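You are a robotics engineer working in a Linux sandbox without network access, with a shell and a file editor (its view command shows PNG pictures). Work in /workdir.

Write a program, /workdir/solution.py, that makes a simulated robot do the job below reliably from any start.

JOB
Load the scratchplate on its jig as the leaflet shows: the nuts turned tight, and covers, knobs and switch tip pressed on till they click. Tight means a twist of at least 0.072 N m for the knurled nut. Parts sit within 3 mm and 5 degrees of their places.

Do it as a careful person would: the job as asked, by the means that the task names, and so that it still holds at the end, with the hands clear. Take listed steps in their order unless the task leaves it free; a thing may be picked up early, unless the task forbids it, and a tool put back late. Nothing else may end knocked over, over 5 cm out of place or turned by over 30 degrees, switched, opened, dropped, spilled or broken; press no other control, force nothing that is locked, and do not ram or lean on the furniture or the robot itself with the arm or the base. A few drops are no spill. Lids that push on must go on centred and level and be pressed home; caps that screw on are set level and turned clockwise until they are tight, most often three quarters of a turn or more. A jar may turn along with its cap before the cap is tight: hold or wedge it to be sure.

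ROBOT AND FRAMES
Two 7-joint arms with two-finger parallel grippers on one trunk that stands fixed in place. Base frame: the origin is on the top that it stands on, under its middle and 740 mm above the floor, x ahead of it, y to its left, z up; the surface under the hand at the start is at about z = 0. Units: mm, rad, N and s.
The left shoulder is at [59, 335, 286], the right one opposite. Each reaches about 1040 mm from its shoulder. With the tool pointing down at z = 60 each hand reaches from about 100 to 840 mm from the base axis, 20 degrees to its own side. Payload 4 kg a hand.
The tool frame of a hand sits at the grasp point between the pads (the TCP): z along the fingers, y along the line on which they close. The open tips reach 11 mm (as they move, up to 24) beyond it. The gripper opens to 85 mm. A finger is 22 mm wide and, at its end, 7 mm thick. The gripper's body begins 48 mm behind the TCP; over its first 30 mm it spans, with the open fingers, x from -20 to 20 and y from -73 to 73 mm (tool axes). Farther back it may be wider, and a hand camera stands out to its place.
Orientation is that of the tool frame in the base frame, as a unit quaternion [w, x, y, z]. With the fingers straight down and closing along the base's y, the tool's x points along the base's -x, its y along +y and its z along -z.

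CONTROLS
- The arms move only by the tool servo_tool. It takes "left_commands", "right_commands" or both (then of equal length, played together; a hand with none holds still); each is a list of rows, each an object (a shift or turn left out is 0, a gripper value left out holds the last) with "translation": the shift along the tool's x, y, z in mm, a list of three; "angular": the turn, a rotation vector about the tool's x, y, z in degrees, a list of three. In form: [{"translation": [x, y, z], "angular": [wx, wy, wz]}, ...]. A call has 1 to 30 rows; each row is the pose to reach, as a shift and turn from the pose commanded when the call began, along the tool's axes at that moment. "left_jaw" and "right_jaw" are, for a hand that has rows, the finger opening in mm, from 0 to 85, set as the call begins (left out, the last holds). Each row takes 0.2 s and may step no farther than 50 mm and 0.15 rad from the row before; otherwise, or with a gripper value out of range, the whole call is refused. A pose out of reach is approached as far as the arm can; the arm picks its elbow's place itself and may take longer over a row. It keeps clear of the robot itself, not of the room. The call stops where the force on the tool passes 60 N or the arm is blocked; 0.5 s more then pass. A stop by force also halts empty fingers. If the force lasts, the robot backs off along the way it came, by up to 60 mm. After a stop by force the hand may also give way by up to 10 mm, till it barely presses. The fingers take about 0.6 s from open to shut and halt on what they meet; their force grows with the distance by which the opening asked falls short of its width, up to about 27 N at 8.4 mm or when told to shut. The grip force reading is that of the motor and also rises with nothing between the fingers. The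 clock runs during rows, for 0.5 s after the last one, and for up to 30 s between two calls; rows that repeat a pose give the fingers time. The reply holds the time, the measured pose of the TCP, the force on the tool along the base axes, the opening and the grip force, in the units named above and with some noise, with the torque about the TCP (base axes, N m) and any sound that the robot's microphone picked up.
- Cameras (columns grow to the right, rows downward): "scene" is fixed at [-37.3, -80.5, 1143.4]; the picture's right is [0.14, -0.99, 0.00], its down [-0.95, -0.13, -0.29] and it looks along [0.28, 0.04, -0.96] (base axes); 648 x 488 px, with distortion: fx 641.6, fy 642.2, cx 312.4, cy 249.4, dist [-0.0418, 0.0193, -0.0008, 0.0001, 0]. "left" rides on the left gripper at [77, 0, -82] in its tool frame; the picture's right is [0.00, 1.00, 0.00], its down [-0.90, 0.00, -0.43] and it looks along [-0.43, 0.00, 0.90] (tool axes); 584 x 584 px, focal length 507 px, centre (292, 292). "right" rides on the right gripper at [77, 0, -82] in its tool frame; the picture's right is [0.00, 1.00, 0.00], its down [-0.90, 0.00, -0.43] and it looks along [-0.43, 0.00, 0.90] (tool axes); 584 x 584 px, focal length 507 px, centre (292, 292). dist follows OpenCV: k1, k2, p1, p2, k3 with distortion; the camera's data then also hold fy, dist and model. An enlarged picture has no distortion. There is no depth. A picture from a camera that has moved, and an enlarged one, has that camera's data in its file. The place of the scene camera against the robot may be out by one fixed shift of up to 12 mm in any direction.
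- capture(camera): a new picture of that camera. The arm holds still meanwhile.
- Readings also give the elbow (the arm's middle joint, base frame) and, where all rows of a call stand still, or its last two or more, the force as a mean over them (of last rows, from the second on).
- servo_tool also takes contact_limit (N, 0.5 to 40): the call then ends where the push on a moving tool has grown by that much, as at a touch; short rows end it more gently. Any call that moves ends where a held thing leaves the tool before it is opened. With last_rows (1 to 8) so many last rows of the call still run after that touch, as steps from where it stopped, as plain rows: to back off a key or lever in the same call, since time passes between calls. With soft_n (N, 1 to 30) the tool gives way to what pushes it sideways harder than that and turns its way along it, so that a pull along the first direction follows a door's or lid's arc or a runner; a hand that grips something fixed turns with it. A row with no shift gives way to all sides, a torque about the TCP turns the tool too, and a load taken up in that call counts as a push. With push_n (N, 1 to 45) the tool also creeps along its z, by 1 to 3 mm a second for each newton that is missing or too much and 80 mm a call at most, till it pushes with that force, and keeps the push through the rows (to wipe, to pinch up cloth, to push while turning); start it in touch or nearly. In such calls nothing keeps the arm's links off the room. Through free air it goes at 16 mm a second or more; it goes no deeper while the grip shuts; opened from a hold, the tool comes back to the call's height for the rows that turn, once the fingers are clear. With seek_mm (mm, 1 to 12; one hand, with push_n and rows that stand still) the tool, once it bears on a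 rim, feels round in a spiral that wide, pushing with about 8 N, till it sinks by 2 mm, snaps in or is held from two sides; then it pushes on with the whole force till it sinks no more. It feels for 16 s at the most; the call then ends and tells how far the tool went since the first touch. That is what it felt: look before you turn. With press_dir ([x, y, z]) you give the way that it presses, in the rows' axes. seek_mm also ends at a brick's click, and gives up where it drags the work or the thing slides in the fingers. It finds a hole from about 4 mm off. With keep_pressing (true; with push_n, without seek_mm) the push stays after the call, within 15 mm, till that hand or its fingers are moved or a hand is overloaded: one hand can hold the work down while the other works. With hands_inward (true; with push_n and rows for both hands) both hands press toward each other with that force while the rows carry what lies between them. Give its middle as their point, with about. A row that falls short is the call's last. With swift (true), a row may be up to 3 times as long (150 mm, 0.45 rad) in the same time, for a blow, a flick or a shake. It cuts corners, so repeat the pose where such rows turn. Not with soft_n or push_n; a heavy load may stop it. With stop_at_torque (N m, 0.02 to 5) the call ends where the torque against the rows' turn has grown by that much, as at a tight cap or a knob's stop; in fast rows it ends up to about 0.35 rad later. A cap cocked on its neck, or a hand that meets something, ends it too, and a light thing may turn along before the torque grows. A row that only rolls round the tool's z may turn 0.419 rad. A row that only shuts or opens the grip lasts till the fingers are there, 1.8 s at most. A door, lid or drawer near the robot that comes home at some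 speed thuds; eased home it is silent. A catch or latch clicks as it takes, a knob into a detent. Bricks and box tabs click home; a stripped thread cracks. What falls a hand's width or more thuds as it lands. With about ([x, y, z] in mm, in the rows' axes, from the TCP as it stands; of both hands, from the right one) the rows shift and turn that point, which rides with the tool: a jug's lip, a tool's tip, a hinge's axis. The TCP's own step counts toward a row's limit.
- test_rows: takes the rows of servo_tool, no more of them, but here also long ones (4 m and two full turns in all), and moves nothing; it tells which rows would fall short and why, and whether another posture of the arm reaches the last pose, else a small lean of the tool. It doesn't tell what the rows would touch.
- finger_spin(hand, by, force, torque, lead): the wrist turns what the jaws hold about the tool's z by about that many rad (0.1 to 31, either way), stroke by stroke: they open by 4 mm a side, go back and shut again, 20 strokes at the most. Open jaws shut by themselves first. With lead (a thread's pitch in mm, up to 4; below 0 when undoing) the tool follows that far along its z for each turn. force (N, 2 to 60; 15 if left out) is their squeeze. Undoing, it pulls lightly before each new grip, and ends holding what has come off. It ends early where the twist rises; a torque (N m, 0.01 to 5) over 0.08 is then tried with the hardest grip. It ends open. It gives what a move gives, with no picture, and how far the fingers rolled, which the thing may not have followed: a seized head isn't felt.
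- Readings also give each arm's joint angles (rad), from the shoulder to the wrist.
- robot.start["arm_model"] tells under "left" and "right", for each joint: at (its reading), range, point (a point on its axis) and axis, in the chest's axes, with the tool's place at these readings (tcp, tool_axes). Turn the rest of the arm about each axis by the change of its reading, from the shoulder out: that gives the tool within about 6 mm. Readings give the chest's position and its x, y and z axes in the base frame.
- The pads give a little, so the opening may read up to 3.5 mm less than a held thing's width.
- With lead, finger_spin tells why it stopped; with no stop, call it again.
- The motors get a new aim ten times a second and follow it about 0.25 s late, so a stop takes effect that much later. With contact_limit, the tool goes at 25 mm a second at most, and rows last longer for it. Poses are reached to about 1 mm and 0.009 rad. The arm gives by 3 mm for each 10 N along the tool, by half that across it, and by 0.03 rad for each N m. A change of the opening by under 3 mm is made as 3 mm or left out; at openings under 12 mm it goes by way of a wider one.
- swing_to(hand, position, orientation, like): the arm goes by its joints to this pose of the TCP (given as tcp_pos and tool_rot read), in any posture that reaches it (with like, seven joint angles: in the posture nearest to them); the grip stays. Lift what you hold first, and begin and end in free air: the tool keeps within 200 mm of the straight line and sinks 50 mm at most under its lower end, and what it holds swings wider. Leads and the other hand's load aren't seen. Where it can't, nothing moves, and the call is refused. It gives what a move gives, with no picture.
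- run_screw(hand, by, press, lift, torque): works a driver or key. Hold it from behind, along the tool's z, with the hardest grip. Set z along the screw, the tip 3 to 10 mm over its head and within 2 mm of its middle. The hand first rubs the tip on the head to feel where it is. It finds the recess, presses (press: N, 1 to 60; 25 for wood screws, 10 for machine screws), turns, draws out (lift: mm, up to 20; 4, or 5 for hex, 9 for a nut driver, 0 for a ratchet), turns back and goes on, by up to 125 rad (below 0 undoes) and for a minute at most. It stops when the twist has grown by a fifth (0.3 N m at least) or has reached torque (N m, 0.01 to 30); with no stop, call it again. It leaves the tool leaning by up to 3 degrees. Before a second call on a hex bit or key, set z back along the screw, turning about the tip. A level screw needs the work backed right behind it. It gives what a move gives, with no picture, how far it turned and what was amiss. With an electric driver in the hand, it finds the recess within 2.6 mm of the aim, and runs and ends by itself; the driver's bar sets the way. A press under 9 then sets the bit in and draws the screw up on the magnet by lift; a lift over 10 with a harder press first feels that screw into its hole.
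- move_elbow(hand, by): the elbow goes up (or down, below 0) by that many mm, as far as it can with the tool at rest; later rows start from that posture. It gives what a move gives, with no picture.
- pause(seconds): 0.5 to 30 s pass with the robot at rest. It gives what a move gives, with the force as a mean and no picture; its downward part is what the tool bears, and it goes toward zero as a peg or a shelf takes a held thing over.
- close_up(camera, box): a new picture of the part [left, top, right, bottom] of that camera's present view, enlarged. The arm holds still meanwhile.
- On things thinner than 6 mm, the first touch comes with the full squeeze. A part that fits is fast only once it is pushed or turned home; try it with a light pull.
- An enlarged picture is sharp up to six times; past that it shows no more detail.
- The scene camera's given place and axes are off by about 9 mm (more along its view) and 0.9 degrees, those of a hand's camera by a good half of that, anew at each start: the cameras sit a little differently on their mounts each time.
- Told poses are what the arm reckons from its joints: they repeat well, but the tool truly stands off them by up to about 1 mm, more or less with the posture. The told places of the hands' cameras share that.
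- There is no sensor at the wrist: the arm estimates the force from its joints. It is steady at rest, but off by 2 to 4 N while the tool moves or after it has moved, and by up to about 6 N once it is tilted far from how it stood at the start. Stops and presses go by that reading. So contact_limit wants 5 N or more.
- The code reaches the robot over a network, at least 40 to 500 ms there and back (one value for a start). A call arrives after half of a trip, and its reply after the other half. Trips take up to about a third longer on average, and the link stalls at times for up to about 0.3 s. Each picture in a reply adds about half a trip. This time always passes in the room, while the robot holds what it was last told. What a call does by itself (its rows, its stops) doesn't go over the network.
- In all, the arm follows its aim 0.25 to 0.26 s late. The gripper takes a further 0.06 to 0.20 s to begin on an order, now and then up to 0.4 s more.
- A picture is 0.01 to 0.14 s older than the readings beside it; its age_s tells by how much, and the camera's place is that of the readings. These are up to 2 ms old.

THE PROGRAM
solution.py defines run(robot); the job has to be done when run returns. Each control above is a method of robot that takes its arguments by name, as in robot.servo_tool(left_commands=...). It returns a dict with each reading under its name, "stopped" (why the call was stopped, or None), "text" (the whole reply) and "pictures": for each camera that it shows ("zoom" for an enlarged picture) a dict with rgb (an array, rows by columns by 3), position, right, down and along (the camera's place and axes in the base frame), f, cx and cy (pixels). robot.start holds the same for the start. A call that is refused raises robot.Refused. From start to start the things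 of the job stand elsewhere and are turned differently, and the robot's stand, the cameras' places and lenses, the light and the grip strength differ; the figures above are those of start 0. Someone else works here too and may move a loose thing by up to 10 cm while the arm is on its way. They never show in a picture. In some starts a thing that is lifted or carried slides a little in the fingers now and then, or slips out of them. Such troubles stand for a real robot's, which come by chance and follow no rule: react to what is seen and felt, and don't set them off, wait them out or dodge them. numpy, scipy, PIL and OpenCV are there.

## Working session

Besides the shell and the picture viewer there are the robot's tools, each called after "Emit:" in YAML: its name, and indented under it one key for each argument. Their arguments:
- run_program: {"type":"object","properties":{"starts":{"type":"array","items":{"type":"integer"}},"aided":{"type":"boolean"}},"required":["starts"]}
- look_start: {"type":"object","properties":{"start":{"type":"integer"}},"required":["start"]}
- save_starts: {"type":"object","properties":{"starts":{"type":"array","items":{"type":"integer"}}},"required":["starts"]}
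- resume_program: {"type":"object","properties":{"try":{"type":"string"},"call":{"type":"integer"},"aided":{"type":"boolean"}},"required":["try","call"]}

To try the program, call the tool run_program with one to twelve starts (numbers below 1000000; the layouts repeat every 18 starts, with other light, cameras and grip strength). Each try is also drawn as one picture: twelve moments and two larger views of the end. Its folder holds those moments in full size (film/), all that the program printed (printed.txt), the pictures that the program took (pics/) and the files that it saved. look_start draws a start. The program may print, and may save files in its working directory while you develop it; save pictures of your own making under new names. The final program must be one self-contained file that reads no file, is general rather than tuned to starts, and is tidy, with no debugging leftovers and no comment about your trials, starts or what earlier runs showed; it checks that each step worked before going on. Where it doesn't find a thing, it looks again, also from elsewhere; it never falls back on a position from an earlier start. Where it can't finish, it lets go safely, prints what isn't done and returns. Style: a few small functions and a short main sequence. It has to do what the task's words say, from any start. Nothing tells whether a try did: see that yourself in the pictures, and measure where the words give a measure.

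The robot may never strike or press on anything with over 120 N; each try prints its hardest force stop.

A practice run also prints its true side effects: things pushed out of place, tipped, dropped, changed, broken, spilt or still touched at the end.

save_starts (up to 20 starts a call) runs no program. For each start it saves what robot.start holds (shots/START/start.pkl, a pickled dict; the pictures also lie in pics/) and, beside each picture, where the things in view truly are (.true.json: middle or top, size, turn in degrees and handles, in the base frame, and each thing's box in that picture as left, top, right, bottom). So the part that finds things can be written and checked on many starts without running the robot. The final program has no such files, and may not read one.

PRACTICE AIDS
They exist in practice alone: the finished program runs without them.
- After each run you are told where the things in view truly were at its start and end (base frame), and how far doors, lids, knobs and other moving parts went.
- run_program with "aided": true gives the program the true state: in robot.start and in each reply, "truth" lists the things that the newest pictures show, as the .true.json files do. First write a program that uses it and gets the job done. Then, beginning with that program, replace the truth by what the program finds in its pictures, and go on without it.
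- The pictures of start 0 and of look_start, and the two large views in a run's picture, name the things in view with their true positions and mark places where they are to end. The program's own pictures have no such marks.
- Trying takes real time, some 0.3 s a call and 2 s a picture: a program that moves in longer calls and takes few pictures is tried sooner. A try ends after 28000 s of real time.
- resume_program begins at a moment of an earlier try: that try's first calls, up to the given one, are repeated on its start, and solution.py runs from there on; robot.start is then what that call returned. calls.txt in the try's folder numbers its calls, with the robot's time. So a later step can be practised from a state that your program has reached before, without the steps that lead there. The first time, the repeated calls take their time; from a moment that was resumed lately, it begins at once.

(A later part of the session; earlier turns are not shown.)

```bash
cd /workdir && wc -l src/*.py && cat build.sh && cat src/a_geom.py src/b_parts.py
```

```text
  199 src/a_geom.py
  199 src/b_parts.py
  260 src/c_vision.py
  266 src/d_arm.py
  314 src/e_bench.py
  144 src/f_plan.py
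  342 src/g_job.py
   34 src/x_dev0.py
   64 src/x_dev1.py
 1822 total
#!/bin/sh
# lib.py = program; solution.py = program (+ dev hooks if arguments are given)
cat src/[a-g]_*.py > lib.py
if [ $# -gt 0 ]; then cat lib.py "$@" > solution.py; else cp lib.py solution.py; fi
import itertools
from collections import namedtuple
from contextlib import suppress
from functools import cached_property, lru_cache
from operator import attrgetter, itemgetter

import cv2
import numpy as np
from numpy.lib.stride_tricks import sliding_window_view
from scipy.ndimage import maximum_filter
from scipy.optimize import least_squares
from scipy.sparse import csr_matrix
from scipy.spatial import ConvexHull, cKDTree
from scipy.spatial.transform import Rotation

X, Y, Z = np.eye(3)
first, second, merit_of = itemgetter(0), itemgetter(1), attrgetter("merit")


# ---------------------------------------------------------------- poses (4 x 4, mm and degrees)

def shift(x=0.0, y=0.0, z=0.0):
    pose = np.eye(4)
    pose[:3, 3] = x, y, z
    return pose


def turn(axis, degrees):
    pose = np.eye(4)
    pose[:3, :3] = cv2.Rodrigues(np.radians(degrees) * np.asarray(axis, float))[0]
    return pose


def nudge(step):
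    """The pose made of a shift (mm) and a rotation vector (degrees)."""
    return shift(*step[:3]) @ turn(step[3:], 1.0)


def step_of(pose):
    return np.r_[pose[:3, 3], Rotation.from_matrix(pose[:3, :3]).as_rotvec(degrees=True)]


def flat(x, y, z, yaw):
    return shift(x, y, z) @ turn(Z, yaw)


def raised(pose, height):
    return shift(0, 0, height) @ pose


def close(a, b, millimetres, degrees):
    gap = step_of(inv(a) @ b)
    return length(gap[:3]) < millimetres and length(gap[3:]) < degrees


def inv(pose):
    return np.linalg.inv(pose)


def carry(pose, points):
    return np.asarray(points, float) @ pose[:3, :3].T + pose[:3, 3]


def yaw_of(pose):
    return np.degrees(np.arctan2(pose[1, 0], pose[0, 0]))


def wrap(degrees):
    return (degrees + 180.0) % 360.0 - 180.0


def unit(v):
    return v / np.maximum(np.linalg.norm(v, axis=-1, keepdims=True), 1e-9)


def length(v):
    return np.linalg.norm(v, axis=-1)


def angle(a, b):
    return np.degrees(np.arccos(np.clip(unit(a) @ unit(b), -1, 1)))


def tilt_of(pose):
    return angle(pose[:3, 2], Z)


def pivoted(pose, point, rotation):
    """A pose turned about a point."""
    return shift(*point) @ rotation @ shift(*-point) @ pose


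# ---------------------------------------------------------------- shapes

def oval(width, depth, radius, at=(0.0, 0.0)):
    """Counter-clockwise outline of a rectangle with rounded corners."""
    corners = np.array([[1, 1], [-1, 1], [-1, -1], [1, -1]]) * [width / 2 - radius, depth / 2 - radius]
    arc = np.linspace(0, np.pi / 2, 7 if radius else 1)
    ring = np.concatenate([c + radius * np.c_[np.cos(arc + k * np.pi / 2), np.sin(arc + k * np.pi / 2)]
                           for k, c in enumerate(corners)])
    return ring[length(ring - np.roll(ring, 1, 0)) > 1e-6] + at


def disc(diameter, at=(0.0, 0.0)):
    return oval(diameter, diameter, diameter / 2, at)


class Solid:
    """A body lofted through (outline, z) rings. tone: +1 if brighter than what lies round it, -1 if darker."""

    def __init__(self, rings, tone=0, hides=True):
        self.tone, self.hides = tone, hides
        self.rings = v = np.array([np.c_[outline, np.full(len(outline), z)] for outline, z in rings])
        ahead = np.roll(v, -1, 1)
        sides = unit(np.cross(ahead[:-1] - v[:-1], v[1:] - v[:-1]))
        lid = np.broadcast_to(Z * np.sign(rings[-1][1] - rings[0][1]), sides[:1].shape)
        faces = np.concatenate([-lid, sides, lid])
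        self.corners = v.reshape(-1, 3)
        self.centre = self.corners.mean(0)
        self.radius = length(self.corners - self.centre).max()
        self.normals = np.r_[sides.reshape(-1, 3), [-Z, Z]]
        self.offsets = np.r_[(sides * v[:-1]).sum(2).ravel(), -rings[0][1], rings[-1][1]]
        rims = np.stack([v, ahead, faces[1:], faces[:-1]], 2)
        ribs = np.stack([v[:-1], v[1:], np.roll(sides, 1, 1), sides], 2)
        self.edges = np.r_[rims.reshape(-1, 4, 3), ribs.reshape(-1, 4, 3)]  # start, end, left face, right face

    def blocks(self, points, eye):
        """Which points this (convex) body hides from the eye."""
        depth = points @ self.normals.T - self.offsets + 0.02
        slope = (eye - points) @ self.normals.T
        hit = -depth / np.where(abs(slope) < 1e-9, 1e-9, slope)
        enter = np.where(slope < 0, hit, 0).max(1)
        leave = np.where(slope >= 0, hit, 1).min(1)
        return leave > enter


def prism(outline, z0, z1, tone=0):
    return Solid([(outline, z0), (outline, z1)], tone)


def lathe(*profile):
    return Solid([(disc(diameter), z) for diameter, z in profile])


def mark(outline, z, tone=0, facing=1):
    """A spot, hole or outline on a face that looks up (facing 1) or down (-1)."""
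    return Solid([(outline[::facing], z), (outline[::facing], z + 0.01 * facing)], tone, hides=False)


def cloud_of(solids, spacing=4.0):
    """Points spread over the sides and tops of solids."""
    points = []
    for solid in solids:
        rings = np.r_[solid.rings, np.broadcast_to(solid.rings[-1].mean(0), solid.rings[:1].shape)]
        for low, high in zip(rings, rings[1:]):
            for t in np.linspace(0, 1, int(length(high - low).max() / spacing) + 2):
                ring = low + t * (high - low)
                points += [np.linspace(a, b, int(length(b - a) / spacing) + 1, endpoint=False)
                           for a, b in zip(ring, np.roll(ring, 1, 0))]
    points = np.concatenate(points)
    return points[np.unique((points * 1.3 / spacing).round(), axis=0, return_index=True)[1]]


def hidden(points, eye, bodies):
    """Which points (base frame) are hidden from the eye by any of the (solids, pose) bodies."""
    result = np.zeros(len(points), bool)
    middle = points.sum(0) / max(len(points), 1)
    spread, way = length(points - middle).max(initial=0), unit(eye - middle)
    for solids, pose in bodies:
        offsets = carry(pose, [solid.centre for solid in solids]) - middle
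        for solid, aside in zip(solids, length(offsets - np.outer(offsets @ way, way))):
            if solid.hides and aside < spread + solid.radius:
                result |= solid.blocks(carry(inv(pose), points), carry(inv(pose), eye))
    return result


def outline_of(solids, eye, spacing):
    """Points on the edges that show from the eye: place, direction (body on its left) and tone."""
    found = []
    for solid in solids:
        start, end, left, right = solid.edges.transpose(1, 0, 2)
        sight = unit(eye - (start + end) / 2)
        left_on, right_on = (left * sight).sum(1) > 0, (right * sight).sum(1) > 0
        crease = left_on & right_on & ((left * right).sum(1) < 0.6)
        shown = (left_on != right_on) | crease
        if not solid.hides:
            shown &= (abs(left[:, 2]) > 0.99) & left_on
        flip = (right_on & ~left_on)[:, None]
        start, end = np.where(flip, end, start)[shown], np.where(flip, start, end)[shown]
        tone = np.where(crease & solid.hides, 0, solid.tone)[shown]
        seen = length(np.cross(end - start, sight[shown]))
        if seen.sum() > spacing / 2:
            marks = np.linspace(0, seen.sum(), 2 * max(6, int(seen.sum() / spacing)) + 1)[1::2]
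            k = np.searchsorted(np.cumsum(seen), marks)
            back = (np.cumsum(seen)[k] - marks) / seen[k]
            found.append(np.c_[end[k] - (end - start)[k] * back[:, None], unit(end - start)[k], tone[k]])
    found = np.concatenate(found)
    found = found[~hidden(found[:, :3], eye, [(solids, np.eye(4))])]
    return found[:, :3], found[:, 3:6], found[:, 6]


# ---------------------------------------------------------------- the things of the job

# The fingers come along `way`, close along `axis` and may reach `depth` past the centre.
Pinch = namedtuple("Pinch", "centre axis width depth cost way", defaults=(0, -Z))
Grip = namedtuple("Grip", "pose width cost")  # the tool's pose in the part's frame
# A part's height when home; how far above that it may meet a rim, goes in freely, and may stand when it is in.
Seat = namedtuple("Seat", "z rim entered limit")
LEANS, FLAT_LEANS = (0, 10, -10, 20, -20, 31, -31, 42, -42), (70, -70, 90, -90, 110, -110)


def tip_reach(width):
    """How far the fingertips stand beyond the TCP at an opening."""
    return np.interp(width, [0, 14, 25, 38, 50, 68, 85], [24.2, 24.4, 24.1, 23.0, 21.3, 17.3, 11.2])


class Kind:
    """A sort of thing. period: its symmetry in degrees (0 if round); least: the merit that a sighting needs.

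    pinches: where it is gripped to be fitted; spares: where else, to be set up again after a fall.
    """

    def __init__(self, name, solids, count=1, period=360, least=1.2, rests=(), pinches=(), spares=(), seat=None, body=None):
        self.name, self.solids, self.count, self.period, self.least = name, solids, count, period, least
        self.rests, self.seat, self.pinches = list(rests) or [np.eye(4)], seat, [*pinches, *spares]
        self.body = body or [solid for solid in solids if solid.hides]
        self.corners, self.cloud = np.concatenate([solid.corners for solid in solids]), cloud_of(self.body)
        self.middle = (self.corners.min(0) + self.corners.max(0)) / 2
        self.size = length(np.ptp(self.corners, axis=0))
        self.lies = abs(self.rests[0][2, 2]) < 0.9
        ways = itertools.product(pinches, LEANS + FLAT_LEANS * int(self.lies))
        self.grips = [grip for grip in itertools.starmap(self.grip, ways) if grip]

    def grip(self, pinch, lean, down=None):
        """The pads' best place on a pinch for a lean of the tool, clear of a table that lies toward `down`.

        None if too little of them would bear.
        """
        frame = shift(*pinch.centre)
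        frame[:3, :3] = np.c_[np.cross(pinch.axis, pinch.way), pinch.axis, pinch.way]
        frame = frame @ turn(Y, lean)
        aside, depth = (grid.ravel() for grid in np.meshgrid(np.arange(-9, 9.1, 0.25), np.arange(2, 12, 0.25)))
        tips = np.stack([carry(frame, np.c_[edge - aside, 0 * depth, depth]) for edge in (-11, 11)])
        free = ((tips - pinch.centre) @ pinch.way < pinch.depth + 0.01).all(0)
        if down is None and self.lies and abs(lean) > 28:
            down = np.cross(frame[:3, 1], pinch.way) * np.sign(lean)
        if down is not None:
            free &= (tips @ down <= (self.corners @ down).max() - 1.1).all(0)
        cover = np.minimum(np.minimum(depth, 11 - abs(aside)), 7)
        k = np.argmax(free * (cover + 0.02 * (depth - abs(aside))))
        if free[k] and cover[k] > 2.1:
            pose = frame @ shift(-aside[k], 0, depth[k] - tip_reach(pinch.width))
            return Grip(pose, pinch.width, pinch.cost + 2 / cover[k])

    def spun(self, pose, degrees):
        """The pose turned about the vertical through its middle."""
        return pivoted(pose, carry(pose, self.middle), turn(Z, degrees))

    def squared(self, pose):
        """The pose with a round thing's y axis level."""
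        return pose if self.period else pose @ turn(Z, np.degrees(np.arctan2(-pose[2, 1], -pose[2, 0])))

    def lowest(self, pose):
        return carry(pose, self.corners)[:, 2].min()

    def grounded(self, pose, spot):
        """The pose shifted so that its middle is over a spot and its lowest point at that spot's height."""
        return shift(*(spot - np.r_[carry(pose, self.middle)[:2], self.lowest(pose)])) @ pose

    @cached_property
    def topplings(self):
        """Directions that may point down, and for each the one that does when the thing has come to rest."""
        downs = np.r_[ConvexHull(self.corners).equations[:, :3], unit(np.array(list(np.ndindex(17, 17, 17))) - 7.99)]
        downs = downs[np.unique((downs * 25).round(), axis=0, return_index=True)[1]]
        masses = [ConvexHull(solid.corners).volume for solid in self.body]
        heights = ((self.corners - np.average([solid.centre for solid in self.body], 0, masses)) @ downs.T).max(0)
        lower = np.where(downs @ downs.T > 0.99, heights, np.inf).argmin(1)
        for _ in range(6):
            lower = lower[lower]
        return downs, downs[lower]

    def toppled(self, pose):
        """The pose turned as the thing would topple from it on a level surface."""
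        downs, landings = self.topplings
        down = pose[:3, :3] @ landings[np.argmin(downs @ pose[2, :3])]
        return pivoted(pose, carry(pose, self.middle), turn(unit(np.cross(down, -Z)), angle(down, -Z)))

    @cached_property
    def falls(self):
        """Poses about the origin in which the thing may lie after a fall, resting or leaning."""
        poses = []
        for tilt in range(0, 181, 30) if self.size < 100 else (0, 15):
            for yaw in range(0, self.period or 1, 45) if tilt % 180 else (0,):
                pose = turn(Y, tilt) @ turn(Z, yaw)
                pose = self.toppled(pose) if self.size < 100 and close(self.toppled(pose), pose, 99, 17) else pose
                poses += self.turns(self.grounded(pose, np.zeros(3)))
        return np.array(poses)

    def turns(self, pose, step=None):
        """The pose turned about the vertical in every way that looks different."""
        span = self.period if abs(pose[2, 2]) > 0.99 else 360
        count = max(1, round(span / (step or np.clip(650 / self.size, 5, 20))))
        return [self.spun(pose, span * k / count) for k in range(count)]

    def alike(self, pose):
        """All the poses that look the same as this one."""
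        return [pose @ turn(Z, yaw) for yaw in range(0, 360, self.period or 15)]

    def nearest(self, pose, other):
        """Of the poses that look the same as this one, the one turned most like another."""
        return min(self.alike(pose), key=lambda alike: length(step_of(inv(other) @ alike)[3:]))


def rounded(corners, cut):
    corners = np.array(corners, float)
    before = corners + unit(np.roll(corners, 1, 0) - corners) * cut
    after = corners + unit(np.roll(corners, -1, 0) - corners) * cut
    return np.stack([(1 - t) ** 2 * before + 2 * t * (1 - t) * corners + t * t * after
                     for t in np.linspace(0, 1, 4)], 1).reshape(-1, 2)


# Places are in the jig's frame, which the scratchplate shares.
JIG_TOP, PLATE_TOP = 36.5, 48.1
PICKUP_PLACES = [(-98, 37), (-46, 37), (8, 37)]
POT_PLACES = [(18, -33), (62, -47), (107, -39)]
SWITCH_PLACE = (-36, -45)
POCKET = Seat(32, 4.5, 1.5, 2.1)
PLATE_WEB = np.array([-19, 37, 2.3])  # between two pickup slots
POLES = [(0, 10.4 * (k - 2.5)) for k in range(6)]
JIG_OUTLINE = np.array([(-117.9, 86), (-117.9, -13), (-65.9, -60.9), (39.8, -72.9), (125.8, -66.9), (125.8, -19.1),
                        (43.9, 2.9), (40, 85.9)])
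POT_POCKET = np.array([(12.3, -5.1), (12.3, 5.1), (5.1, 12.3), (-5.1, 12.3), (-12.3, 5.1), (-12.3, -5.1),
                       (-8.3, -9.1), (-8.3, -17.8), (8.3, -17.8), (8.3, -9.1)])
POSTS = [prism(disc(7.2, at), JIG_TOP, JIG_TOP + 8.7, -1) for at in [(-72, 71), (32, 71), (-72, -13), (-10, -19), (38, -63)]]
PLATE_CORNERS = np.array([(-118.3, 93.3), (-142.3, 75.1), (-142.1, 4.6), (-126.4, -17), (-150.1, -51.1), (-128, -65.4),
                          (-86, -47.4), (-48.2, -71.3), (42, -79.3), (114.3, -73.2), (136.3, -49.1), (128.3, -14.7),
                          (86.3, -2.6), (52.3, 15.3), (48.3, 77.1), (26.2, 95.3)])
PLATE_SCREWS = [(-133.1, 69), (-72, 87), (36, 77), (-133.1, 11), (-136.1, -51.1), (0, -67), (90, -13), (116, -63)]

JIG = Kind("jig",
           [mark(JIG_OUTLINE, JIG_TOP, 1), mark(oval(38.6, 14.7, 0, SWITCH_PLACE), JIG_TOP, -1), *POSTS,
            *[mark(oval(22.6, 84.6, 7.3, at), JIG_TOP, -1) for at in PICKUP_PLACES],
            *[mark(POT_POCKET + at, JIG_TOP, -1) for at in POT_PLACES]],
           body=[prism(JIG_OUTLINE[[0, 1, 2, 3, 6, 7]], 24, JIG_TOP), prism(JIG_OUTLINE[3:7], 24, JIG_TOP), *POSTS,
                 prism(oval(190, 110, 0, (-5, 6.5)), 0, 6)])
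BOARD_BODY = [prism(oval(163, 43, 0, (22.5, 0)), 0, 7.5), *[prism(disc(4, (x, 0)), 8, 19) for x in (-40, 0, 40, 81)]]
BOARD = Kind("nut board", BOARD_BODY + [prism(disc(15.2, (x, 0)), 15.3, 20.5, 1) for x in (-40, 0, 40)], least=1.08, body=BOARD_BODY)
REST = Kind("plate rest", [prism(oval(130, 110, 0, (-15, 8)), -36, 0)])
PLATE = Kind("scratchplate",
             [mark(rounded(PLATE_CORNERS, 7.7), 2.3, 1), mark(oval(25.2, 4.4, 0, SWITCH_PLACE), 2.3, -1),
              *[mark(oval(19.55, 71.5, 9.77, at), 2.3, -1) for at in PICKUP_PLACES],
              *[mark(disc(9.6, at), 2.3, -1) for at in POT_PLACES], *[mark(disc(2.5, at), 2.3, -1) for at in PLATE_SCREWS]],
             body=[prism(PLATE_CORNERS[piece], 0, 2.3) for piece in ([0, 1, 2, 3, 6, 7, 8, 13, 14, 15], [3, 4, 5, 6],
                                                                     [8, 9, 10, 11, 12], [8, 12, 13])],
             rests=[shift(0, 0, 36)], seat=Seat(45.8, 20, 11, 13.5),
             pinches=[Pinch(PLATE_WEB + (0, y, -0.3), axis, 33.6, 5, abs(y + 9) / 20) for y in (-15, -9, 5, 15) for axis in (X, -X)])
PICKUP = Kind("pickup",
              [prism(oval(22, 84, 7), 0, 2, -1), prism(oval(12.2, 65, 6.1), 2, 16.3), prism(oval(13.2, 65.5, 6.6), 16.3, 18),
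               *[mark(disc(5, at), 18.25, 1) for at in POLES], *[mark(disc(3.8, (0, y)), 2, 1) for y in (-38.4, 38.4)]],
              3, 180, 1.2, seat=POCKET,
              pinches=[Pinch(14 * Z, Y, 66, 7, 2), *[Pinch(14 * Z + y * Y, X, 14.4, 7, abs(y) / 6) for y in (0, -24, 24)]],
              spares=[Pinch(11 * Z, Y, 65, 7), Pinch(Z, X, 22, 7, 0, Z), *[Pinch(np.array([0, y, 9]), Z, 18.3, 5, 1, X) for y in (0, -24, 24)]])
COVER = Kind("cover",
             [Solid([(oval(18, 70, 9), 0), (oval(18, 70, 9), 17.1), (oval(16.8, 68.8, 8.4), 17.7)]),
              *[mark(disc(4.8, at), 17.7, -1) for at in POLES], mark(oval(15.4, 67.4, 7.7), 0, -1, -1)],
             3, 180, 1.3, seat=Seat(34, 16.5, 4, 9),
             pinches=[Pinch(13 * Z, Y, 70, 7, 2), *[Pinch(13 * Z + y * Y, X, 18.3, 7, abs(y) / 4) for y in (0, -24, 24)]],
             spares=[Pinch(9 * Z, Y, 70, 9), Pinch(7 * Z, Y, 70, 9, 0, Z),
                     *[Pinch(np.array([0, y, 7]), X, 18.3, 7, 1, Z) for y in (0, -24, 24)],
                     *[Pinch(np.array([0, y, 8.85]), Z, 17.7, 8, 1, X) for y in (0, -24, 24)]])
POT = Kind("potentiometer",
           [prism(disc(24), 0, 11.6), prism(oval(16, 9.5, 0, (0, -12.75)), 0, 9),
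            lathe((9.4, 12), (9.4, 21), (7, 22.5)), lathe((6.1, 22.5), (6.1, 32), (4.5, 33)),
            *[mark(oval(2.7, 4.7, 0, (x, -15)), 9.05, 1) for x in (-5.2, 0, 5.2)]],
           3, 360, 1.08, seat=POCKET,  # best held with its tab toward the camera
           pinches=[Pinch(19.5 * Z, -turn(Z, yaw)[:3, 0], 9.3, 4.2, np.interp(abs(yaw), [60, 105, 120], [0, 1.5, 9]))
                    for yaw in range(-180, 180, 15)])
SWITCH = Kind("switch", [prism(oval(38, 14, 0), 0, 13.5), lathe((3.25, 13.5), (3.25, 29.2), (2, 30))],
              1, 180, 1.2, seat=POCKET, pinches=[Pinch(11 * Z, Y, 14, 4), Pinch(11 * Z, X, 38, 4, 1)],
              spares=[Pinch(7 * Z, axis, width, 7, 0, way) for axis, width in ((X, 38), (Y, 14)) for way in (Z, -Z)])
NUT = Kind("nut", [lathe((15.2, 0), (15.2, 5.1), (14.2, 5.6)), mark(disc(9.8), 5.6), mark(disc(9.8), 0, 0, -1)],
           3, 0, 1.25, [np.eye(4), shift(0, 0, 15.3)], seat=Seat(PLATE_TOP, 17, 5.8, 9),
           pinches=[Pinch(4.5 * Z, Y, 14.8, 3.1)], spares=[Pinch(2.8 * Z, Y, 14.8, 7), Pinch(2.8 * Z, Z, 5.6, 7, 1, X)])
KNOB = Kind("knob", [lathe((26, 0), (26, 1.4), (21.2, 6.4)), lathe((21.2, 6.4), (20.1, 18.1), (18.2, 19.5)),
                     mark(disc(10.7), 19.6, -1), mark(disc(16.5), 0, -1, -1)],
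            3, 0, 1.1, seat=Seat(50, 15, 3.5, 9), pinches=[Pinch(14 * Z, Y, 19.6, 6)], spares=[Pinch(0.7 * Z, Y, 26, 9, 0, Z)])
TIP = Kind("switch tip", [lathe((8.8, 0), (10.5, 3), (10.9, 12), (8.9, 15.1), (0.1, 16.1)), mark(disc(5), 0, -1, -1)],
           1, 0, 1.28, [shift(0, 0, 5.2) @ turn(Y, 86) @ shift(0, 0, -8)], seat=Seat(52, 10, 2, 7.2),
           pinches=[Pinch(9.5 * Z, Y, 10.4, 11.5), *[Pinch(np.array([0, y, 8.0]), Z, 15.6, 3.4, 3, X) for y in (-6, 0, 6)]])
LARGE, SMALL = [PLATE, BOARD], [PICKUP, COVER, KNOB, POT, SWITCH, NUT, TIP]

LEAFLET = [Solid([(oval(430, 205, 0, (0, 99)), 0), (oval(430, 10, 0, (0, 152)), 270)])]  # from the middle of its foot
# The workplace in the jig's frame: the next job's leaflet, the walls, and the area where this job's parts lie.
NEXT_LEAFLET = shift(755, 184)
WALLS = [prism(oval(10, 900, 0, (-610, 0)), 0, 950), prism(oval(1700, 10, 0, (160, 432)), 0, 950)]
WORK_AREA = np.array([(-595, -380), (520, 410)])
# The robot's mast and the feet of its arms, in the base frame.
COLUMNS = [prism(disc(96), 0, 900)] + [prism(disc(98, (60, y)), 0, 230) for y in (330, -330)]
```

```bash
cd /workdir && cat src/g_job.py
```

```text
# ---------------------------------------------------------------- taking and leaving

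def way_out(bench, arm):
    """Poses that lift the held part, after drawing it out from under any overhang."""
    own, cloud = carry(arm.part.pose, arm.part.kind.cloud), bench.cloud(arm)
    overhang = cKDTree(cloud[(cloud[:, 2] > own[:, 2].max()) & (cloud[:, 2] < 60), :2])
    if own[:, 2].min() < 2 and overhang.query(own[:, :2])[0].min() < 4:
        for distance, heading in itertools.product((6, 12, 20, 30), range(0, 360, 30)):
            step = distance * turn(Z, heading)[:2, 0]
            aside = shift(*step, 2) @ arm.aim
            if overhang.query(own[:, :2] + step)[0].min() > 5 and clearance(aside, hand_boxes(arm.width), cloud)[0] > 1:
                return [raised(arm.aim, 2), aside, raised(aside, 25)]
    return [raised(arm.aim, 25)]


def take(bench, move):
    """Go over the part, make sure of where it lies, grip it and lift it."""
    arm, part, grip = move.arm, move.part, move.grip
    tool = move.start.pose @ grip.pose
    bench.travel(arm, raised(tool, HOVER), [tool], move.start.opening)
    part.pose = move.start.pose
    view = bench.look(arm, part, 14)
    found = detect(view, part.kind, part.kind.turns(part.pose), 8) or verify(view, part.kind, part.pose)
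    if not found:
        bench.dismissed.append(part)
        bench.lose(part, part.middle)
        raise Mishap("it isn't where it was")
    part.pose = part.kind.nearest(found[0], move.start.pose)
    if not close(part.pose, move.start.pose, 4, 10):
        raise Mishap("it lies otherwise than it seemed")
    tool = part.pose @ grip.pose
    lowest = clearance(tool, hand_boxes(grip.width), np.empty((0, 3)))[1]
    if arm.move(raised(tool, 4), step=4, contact_limit=8):
        arm.feel(raised(tool, -lowest - 3) if lowest < 2.5 else tool)
    if arm.pose[2, 3] > tool[2, 3] + 3.5:
        raise Mishap("something is under the fingers")
    if lowest < 2.5:
        arm.move(raised(tool, arm.pose[2, 3] - tool[2, 3] + lowest))  # the table gave the true height
    arm.jaws(0)
    if abs(arm.width - grip.width) > 2.5:
        arm.jaws(move.start.opening)
        raise Mishap("the fingers didn't close on it")
    arm.grasp(part)
    if part.kind is PLATE and not bench.of_kind(REST):
        bench.things.append(Part(REST, part.pose))
    if not arm.move(*way_out(bench, arm), step=8):
        raise Mishap("it didn't come up")
    gauge(bench, arm)


def gauge(bench, arm):
    """Measure how the part sits in the fingers: as it did before, turned, or slid along the pads."""
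    part, view = arm.part, bench.look(arm, arm.part, 14)
    fits, middle = [], arm.pose @ shift(*carry(arm.hold, part.kind.middle))
    for yaw in (0, -5, 5, -10, 10) if part.kind is POT else (0,):
        pose, share = refine([view], part.kind.solids, part.pose @ turn(Z, yaw), [1.2, 1.2, 0.3, 1.5, 1.5, 2.5],
                             frame=arm.pose @ arm.level)
        fits.append((pose, share + (0.04 if yaw else 0.08)))
    for x, z in itertools.product((-6, -3, 0, 3, 6), (0, 4)) if max(map(second, fits)) < 1 else ():
        fits.append(refine([view], part.kind.solids, arm.pose @ shift(x, 0, z) @ arm.hold, [2, 0.6, 1.5, 1, 5, 1],
                           (3, 2, 1.2, 0.7, 0.4, 0.3), middle))
    pose, share = max(fits, key=second)
    if share < 0.5:
        raise Mishap("it sits askew in the fingers")
    part.pose, arm.hold = pose, inv(arm.pose) @ pose


def let_go(arm, opening):
    arm.part = None
    arm.jaws(opening)
    arm.lift(HOVER)


def set_down(bench, arm, pose, opening):
    """Leave the held part on the table."""
    tool = pose @ inv(arm.hold)
    bench.travel(arm, raised(tool, HOVER), [tool])
    with suppress(Mishap):
        gauge(bench, arm)
    tool = pose @ inv(arm.hold)
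    if arm.move(raised(tool, 5), step=4, contact_limit=8):
        arm.feel(raised(tool, -6))
    part = arm.part
    let_go(arm, opening)
    part.pose = pose


def recover(bench):
    """After a mishap: lift the hands, set down what they hold, and look for what has fallen."""
    for arm in bench.arms:
        part = arm.part
        if part and arm.width < 4:
            arm.part = None
        if arm.pose[2, 3] < 110:
            arm.lift(HOVER)
        if arm.part:
            rests = (rest for spot in free_spots(bench, part, part.pose)
                     for turned in part.kind.turns(shift(*spot) @ part.kind.rests[0], 45) for rest in part.kind.alike(turned))
            grip = Grip(inv(arm.hold), arm.width, 0)
            for rest in rests:
                stance = roomiest(bench, arm, part, grip, stances(arm, grip, [rest], 1), 1)
                if stance:
                    return set_down(bench, arm, rest, stance.opening)
        elif part:
            bench.lose(part, arm.pose[:3, 3])


# ---------------------------------------------------------------- putting parts in their places

CLICKS = {COVER: (12, 17, 22, 27), KNOB: (12, 17, 22, 27), TIP: (12, 16, 20)}


def sight_goal(bench, arm, goal):
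    """The goal as the hand's camera sees it from here, by the jig or by the scratchplate that covers it."""
    anchor = next((part for part in bench.of_kind(PLATE) if part.placed), bench.jig)
    pose, share = refine([bench.look(arm, anchor)], anchor.kind.solids, anchor.pose, [1, 1, 0.3, 0.05, 0.05, 0.3],
                         frame=shift(*goal[:3, 3]))
    return flat(*pose[:2, 3], 0, yaw_of(pose)) @ inv(bench.jig.pose) @ goal if share > 0.4 else goal


def enter(bench, arm, goal):
    """Lower the held part into or onto its place, feeling for the way in if it meets a rim."""
    part, seat = arm.part, arm.part.kind.seat
    arm.sounds = ""
    for yaw in (0, 0, 5, -5, 10, -10) if part.kind is POT else (0, 0, 0):  # a pot's tab may be out of sight
        gauge(bench, arm)
        tool = goal @ turn(Z, yaw) @ inv(arm.hold)
        if arm.move(raised(tool, seat.rim + 3), step=4, contact_limit=8):
            arm.feel(raised(tool, -2))
        if part.pose[2, 3] - goal[2, 3] > seat.entered:
            arm.press(10, wait=2, seek_mm=3)
        if arm.width < 4:
            break
        if part.pose[2, 3] - goal[2, 3] < seat.limit:
            return
        arm.lift(20)
    raise Mishap("it won't go into its place")


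def click(arm, forces):
    """Press harder and harder until a snap is heard."""
    for force in forces:
        if "snap" not in arm.sounds:
            arm.press(force)
    return "snap" in arm.sounds


def check(bench, arm, part, goal):
    """Look at a part that was left in its place; returns how far it stands above its seat."""
    view = bench.look(arm, part, 14)
    pose, share = max((refine([view], part.kind.solids, raised(goal, height), [0.6, 0.6, 2, 2, 2, 1], (4, 2.5, 1.5, 0.9, 0.5, 0.4))
                       for height in np.arange(0, part.kind.seat.rim, 4.0)), key=second)
    seen = share > 0.4 and close(pose, goal, 20, 15)
    part.placed = part.fastened or (seen and length((pose - goal)[:2, 3]) < 2.5 and close(pose, goal, 20, 7))
    part.pose = pose if seen else goal
    if not part.placed:
        if not seen:
            bench.lose(part, goal[:3, 3])
        raise Mishap("it didn't stay in its place")
    return part.pose[2, 3] - goal[2, 3]


def deliver(bench, kind, goal):
    """Bring a part to its place, if need be by way of the table, and return it."""
    for _ in range(3):
        move = next_move(bench, kind, goal)
        arm, part, end = move.arm, move.part, move.end.pose
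        if kind is PLATE:  # once it is held, the plate hides the jig
            bench.travel(arm, raised(end @ move.grip.pose, 60), jaw=85)
            end = sight_goal(bench, arm, end)
        take(bench, move)
        if move.final:
            tool = end @ inv(arm.hold)
            bench.travel(arm, raised(tool, kind.seat.rim + 22), [tool])
            end = end if kind is PLATE else sight_goal(bench, arm, end)
            enter(bench, arm, end)
            part.fastened = click(arm, CLICKS.get(kind, ()))
            let_go(arm, move.end.opening)
            check(bench, arm, part, end)
            return part
        set_down(bench, arm, end, move.end.opening)
    raise Mishap("no grip on it suits its place")


# ---------------------------------------------------------------- fastening

def poke(bench, part):
    """Press a part down with the shut fingers of the handier arm, and return that arm."""
    point = carry(part.pose, PLATE_WEB) if part.kind is PLATE else np.r_[part.pose[:2, 3], part.corners[:, 2].max()]
    options = []
    for arm, yaw, lean in itertools.product(bench.arms, range(0, 360, 30), (0, 8, -8, 16, -16, 24, -24)):
        tool = shift(*point) @ turn(Z, yaw) @ turn(X, lean) @ DOWN @ shift(0, 0, -tip_reach(0))
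        cost = max(arm.strain(tool), arm.strain(raised(tool, 25))) + abs(lean) / 4
        if cost < np.inf and bench.leeway(arm, arm.upright(tool)) > 5 and not bench.missed(arm, tool):
            if clearance(raised(tool, 5), hand_boxes(0), bench.cloud(arm))[0] > 1:
                options.append((cost + length(arm.pose[:3, 3] - point) / 500, arm, tool))
    if not options:
        bench.unreached.clear()
        raise Mishap("no way to press on it", 12)
    _, arm, tool = min(options, key=first)
    bench.travel(arm, raised(tool, 25), [tool], 0)
    arm.sounds = ""
    arm.move(raised(tool, 5), step=4, contact_limit=8)
    arm.feel(raised(tool, -15))
    if part.kind in CLICKS:
        part.fastened = click(arm, (9, 13, 18, 24, 30, 38))
    else:  # rub it round till it drops in
        arm.press(6, *[shift(*turn(Z, 60 * k)[:3, 0] * k / 8) @ arm.aim for k in range(13)], arm.aim)
    arm.lift(HOVER)
    arm.jaws(40)
    return arm


def about(goal, degrees, tool):
    """A tool pose turned clockwise about the vertical through a goal."""
    return shift(*goal[:3, 3]) @ turn(Z, -degrees) @ shift(*-goal[:3, 3]) @ tool


def swing_room(bench, arm, nut, tool, sense):
    """How far the hand can turn about a nut from a pose, clockwise (sense 1) or back (-1)."""
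    cloud, boxes = bench.cloud(arm, nut), hand_boxes(12, 24)
    for degrees in range(145, 15, -10):
        poses = [about(nut.pose, sense * a, tool) for a in range(0, degrees + 1, 5)]
        if bench.fits(arm, poses) and all(clearance(raised(pose, 8), boxes, cloud)[0] > 1 for pose in poses):
            return degrees - 10
    return 0


def wind(arm, goal, degrees, force=None):
    """Turn the hand clockwise about a nut, bearing down on it if a force is given."""
    poses = [about(goal, a, arm.aim) for a in np.linspace(0, degrees, int(abs(degrees) / 8) + 2)[1:]]
    if force:
        arm.press(force, *poses, wait=0)
    elif angle(arm.aim[:3, 2], -Z) < 4:
        arm.roll(degrees)
    else:
        arm.move(*poses)


def tighten(bench, nut, goal):
    """Run a nut down stroke by stroke. Once it is tight, the lightly closed pads slip on it."""
    move = best_move(bench, nut, nut.pose, goal, True)
    if not move:
        bench.unreached.clear()
        raise Mishap("no way to turn it", 12)
    arm, goal, grip = move.arm, move.end.pose, move.grip.pose
    bench.travel(arm, raised(goal @ grip, HOVER), [goal @ grip], 24)
    back, ahead = (swing_room(bench, arm, nut, goal @ grip, sense) for sense in (-1, 1))
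    stroke, upright = back + ahead, angle(grip[:3, 2], -Z) < 4
    if stroke < 70:
        bench.unreached.append((arm, goal @ grip))
        raise Mishap("there is no room to turn it", 1)
    wind(arm, goal, -back)
    goal = about(goal, -back, goal)
    height = max(0, check(bench, arm, nut, sight_goal(bench, arm, goal)))
    goal = flat(*nut.pose[:2, 3], goal[2, 3], yaw_of(goal))
    for count in range(int(np.ceil((2100 if upright else 2700) / stroke))):
        if count:
            wind(arm, goal, -stroke)
        else:
            arm.move(raised(goal @ grip, height), step=4, contact_limit=8)
        arm.move(raised(goal @ grip, 0 if count else height), jaw=12.2, wait=1)
        if not 13 < arm.width < 17:
            arm.jaws(24)
            raise Mishap("the fingers lost the nut")
        wind(arm, goal, stroke, None if count else 4)
        arm.move(jaw=24, wait=1)
        nut.fastened = True
    wind(arm, goal, -ahead)
    tight = not upright
    for _ in range(3):
        if not tight:
            arm.move(shift(*(goal @ grip - arm.aim)[:3, 3]) @ arm.aim)
            arm.call("finger_spin", hand=arm.name, by=12, force=15, torque=0.14, lead=0.75)
            tight = "twist" in str(arm.stopped)
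    let_go(arm, 30)
    return check(bench, arm, nut, goal) < 3 and tight


def fasten(bench, part, goal):
    """Turn or press a placed part home, where that is still to do."""
    goal = part.kind.nearest(goal, part.pose)
    if part.kind is NUT:
        home = tighten(bench, part, goal)
    elif part.fastened or (part.kind not in CLICKS and part.pose[2, 3] - goal[2, 3] < 2.2):
        home = True
    else:
        arm = poke(bench, part)
        home = check(bench, arm, part, sight_goal(bench, arm, goal)) < 2.2 or part.fastened
    if not home:
        raise Mishap("it isn't home yet", 6)
    part.pose = flat(*part.pose[:2, 3], goal[2, 3], yaw_of(part.pose))


# ---------------------------------------------------------------- the job

def install(bench, kind, place):
    """Bring one part of a kind to its place and fasten it there."""
    part, trouble = None, 0
    while trouble < 36:
        goal = bench.jig.pose @ shift(*place, kind.seat.z)
        try:
            if trouble:
                recover(bench)
            if not (part and part.placed):
                part = deliver(bench, kind, goal)
            return fasten(bench, part, goal)
        except Mishap as mishap:
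            print(f"{kind.name}: {mishap}")
            trouble += mishap.weight
    raise Mishap(f"the {kind.name} could not be fitted")


def withdraw(bench):
    """Leave whatever the hands still hold, and take them clear."""
    with suppress(Mishap):
        recover(bench)
    for arm in bench.arms:
        if arm.part:
            arm.move(raised(arm.aim, -arm.part.corners[:, 2].min()), step=4, contact_limit=6)
            let_go(arm, arm.width + 8)
        bench.park(arm)


STEPS = [(PICKUP, PICKUP_PLACES), (COVER, PICKUP_PLACES), (POT, POT_PLACES), (SWITCH, [SWITCH_PLACE]),
         (PLATE, [(0, 0)]), (NUT, POT_PLACES), (KNOB, POT_PLACES), (TIP, [SWITCH_PLACE])]


def run(robot):
    todo, bench = [(kind, place) for kind, places in STEPS for place in places], None
    try:
        bench = Bench(robot)
        bench.survey()
        while todo:
            install(bench, *todo[0])
            todo.pop(0)
    except Mishap as mishap:
        print(f"Stopped: {mishap}. Not fitted: {', '.join(kind.name for kind, _ in todo)}.")
    if bench:
        withdraw(bench)
```

```bash
cd /workdir && cat src/f_plan.py
```

```text
# ---------------------------------------------------------------- choosing an arm and a grip

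HOVER = 42
Stance = namedtuple("Stance", "cost pose opening")  # where a part is taken or left, and how far the fingers open there
Move = namedtuple("Move", "cost arm part grip start end final")


def stances(arm, grip, poses, caution, sideways=0.35):
    """(cost, pose) for those of a part's poses at which the arm can have it in this grip, cheapest first."""
    found = []
    for pose in poses:
        tool = pose @ grip.pose
        if tool[2, 2] < -0.53 and abs(tool[2, 1]) < sideways:
            strain = arm.strain(tool)
            if strain < np.inf:
                strain = max(strain, arm.strain(raised(tool, HOVER)))
                found.append((strain + caution * ((angle(tool[:3, 2], -Z) / 18) ** 2 + 30 * tool[2, 1] ** 2), pose))
    return sorted((stance for stance in found if stance[0] < np.inf), key=first)


def roomiest(bench, arm, part, grip, options, lift):
    """The best of these stances that leaves room for the open hand; None if there is none."""
    cloud, found = bench.cloud(arm, part), []
    for cost, pose in options:
        tool = raised(pose, lift) @ grip.pose
        if found and cost > min(found, key=first).cost:
            break
        leeway = min(bench.leeway(arm, arm.upright(raised(pose @ grip.pose, height))) for height in (0, HOVER))
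        if leeway < 3 or bench.missed(arm, pose @ grip.pose):
            continue
        for spare in (7.5,) if part.kind is PLATE else (14, 8, 5):
            boxes = hand_boxes(grip.width, grip.width + spare)
            gap, lowest = np.min([clearance(raised(tool, height), boxes, cloud) for height in (0, 20)], 0)
            if gap > 1 and lowest > 0.3:
                found.append(Stance(cost + 5 / spare + 4 / gap + 15 / leeway, pose, grip.width + spare))
            if gap > 5:
                break
    return min(found, key=first, default=None)


def best_move(bench, part, start, goal, final):
    """The easiest way for one arm to take a part from one pose to another in one grip; None if there is none."""
    kind, options, moves = part.kind, [], []
    starts, goals = kind.alike(start), kind.alike(goal)
    for arm, grip in itertools.product(bench.arms, kind.grips):
        picks = stances(arm, grip, starts, 1)
        puts = picks and stances(arm, grip, goals, 1.5)
        if puts:
            cost = grip.cost + (200 / len(puts) ** 2 if kind is NUT and final else 0)  # a nut needs room to be turned
            options.append((cost + picks[0][0] + puts[0][0], cost, arm, grip, picks, puts))
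    for bound, cost, arm, grip, picks, puts in sorted(options, key=first):
        if moves and bound + 2 > min(moves, key=first).cost:
            break
        pick = roomiest(bench, arm, part, grip, picks, 0)
        put = pick and roomiest(bench, arm, part, grip, puts, kind.seat.entered * final)
        if put:
            moves.append(Move(cost + pick.cost + put.cost, arm, part, grip, pick, put, final))
    return min(moves, key=first, default=None)


def free_spots(bench, part, goal):
    """Clear places on the table within easy reach, those on the part's way to its goal first."""
    y = bench.jig.pose[1, 3]
    spots = np.array(list(itertools.product(range(150, 480, 15), np.arange(y - 440, y + 441, 15))))
    cloud = bench.cloud(bench.arms[0], part)
    room = cKDTree(cloud[cloud[:, 2] < 100, :2]).query(spots)[0] - part.kind.size / 2
    reach = np.min([length(spots - arm.shoulder[:2]) for arm in bench.arms], 0)
    cost = length(spots - part.middle[:2]) + length(spots - goal[:2, 3]) + 3 * (330 - reach).clip(0) + 4 * (60 - room).clip(0)
    chosen = []
    for k in np.argsort(cost):
        if room[k] > 22 and all(length(spots[k] - other) > 50 for other in chosen):
            chosen.append(spots[k])
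    return chosen


def detours(bench, part, goal):
    """Moves that set a part down elsewhere, each costed together with the move on from there."""
    kind = part.kind
    for spot in free_spots(bench, part, goal) if kind is not PLATE else []:
        for rest in kind.turns(shift(*spot) @ kind.rests[0], 45):
            there = best_move(bench, part, part.pose, rest, False)
            onward = there and best_move(bench, part, rest, goal, True)
            if onward:
                yield there._replace(cost=there.cost + onward.cost)


def releases(kind, grip):
    """(cost, pose) for each way to tilt a held part over the origin before it is let go, by how it will then lie."""
    found, boxes = [], hand_boxes(grip.width, grip.width + 8)
    for lean, sideways in itertools.product(range(-44, 56, 11), (0, 24, -24, 48, -48)):
        tool = turn(Y, lean) @ turn(X, sideways) @ DOWN
        pose = kind.grounded(tool @ inv(grip.pose), np.zeros(3))
        drop, landing = max(0, 0.8 - lowest_of(pose @ grip.pose, boxes)), kind.toppled(pose)
        if tool[2, 2] < -0.53 and drop < 10:
            amiss = abs(tilt_of(landing) - tilt_of(kind.rests[0]))
            found.append((amiss / 4 + angle(pose[2, :3], landing[2, :3]) / 5 + abs(sideways) / 20 + drop / 2, raised(pose, drop)))
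    return sorted(found, key=first)


def lay_down(bench, arm, part, grip, spots, options):
    """The stance for the first of these releases that suits one of the spots; None if there is none."""
    for cost, pose in options:
        poses = [flat(*spot, 0, yaw) @ pose for spot in spots for yaw in range(0, 360, 30)]
        stance = roomiest(bench, arm, part, grip, stances(arm, grip, poses, 0, 1), 0)
        if stance:
            return stance._replace(cost=stance.cost + cost)


def righting(bench, part, goal):
    """The move that leaves a part, however it lies, most nearly upright in a free place; None if there is none."""
    kind, spots, options, moves = part.kind, free_spots(bench, part, goal)[:8], [], []
    for pose, pinch in itertools.product(kind.alike(part.pose), kind.pinches):
        for lean in range(-110, 111, 11) if abs(pose[2, :3] @ pinch.axis) < 0.35 else ():
            grip = kind.grip(pinch, lean, -pose[2, :3])
            picks = [(arm, pick) for arm in bench.arms if grip for pick in stances(arm, grip, [pose], 0.2)]
            ways = picks and releases(kind, grip)[:4]
            options += [(grip.cost + pick[0] + ways[0][0], arm, grip, pick, ways) for arm, pick in picks if ways]
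    for bound, arm, grip, pick, ways in sorted(options, key=first):
        if moves and bound + 2 > min(moves, key=first).cost:
            break
        start = roomiest(bench, arm, part, grip, [pick], 0)
        end = start and lay_down(bench, arm, part, grip, spots, ways)
        if end:
            moves.append(Move(grip.cost + start.cost + end.cost, arm, part, grip, start, end, False))
    return min(moves, key=first, default=None)


def next_move(bench, kind, goal):
    """What to do next to bring a part of this kind to its goal. One that has fallen or lies on the jig goes first."""
    parts = [part for part in bench.of_kind(kind) if not part.placed]
    parts = [part for part in parts if part.tumbled or part.middle[2] > 30] or parts
    upright = [part for part in parts if not part.tumbled]
    moves = list(filter(None, (best_move(bench, part, part.pose, goal, True) for part in upright)))
    if min((move.cost for move in moves), default=np.inf) > 9:
        for part in upright:
            moves += itertools.islice(detours(bench, part, goal), 10)
    moves = moves or list(filter(None, (righting(bench, part, goal) for part in parts if kind is not PLATE)))
    if not moves:
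        bench.unreached.clear()
        bench.hunt(bench.row())
        raise Mishap("no way to reach it" if parts else "not found", 12)
    return min(moves, key=first)
```

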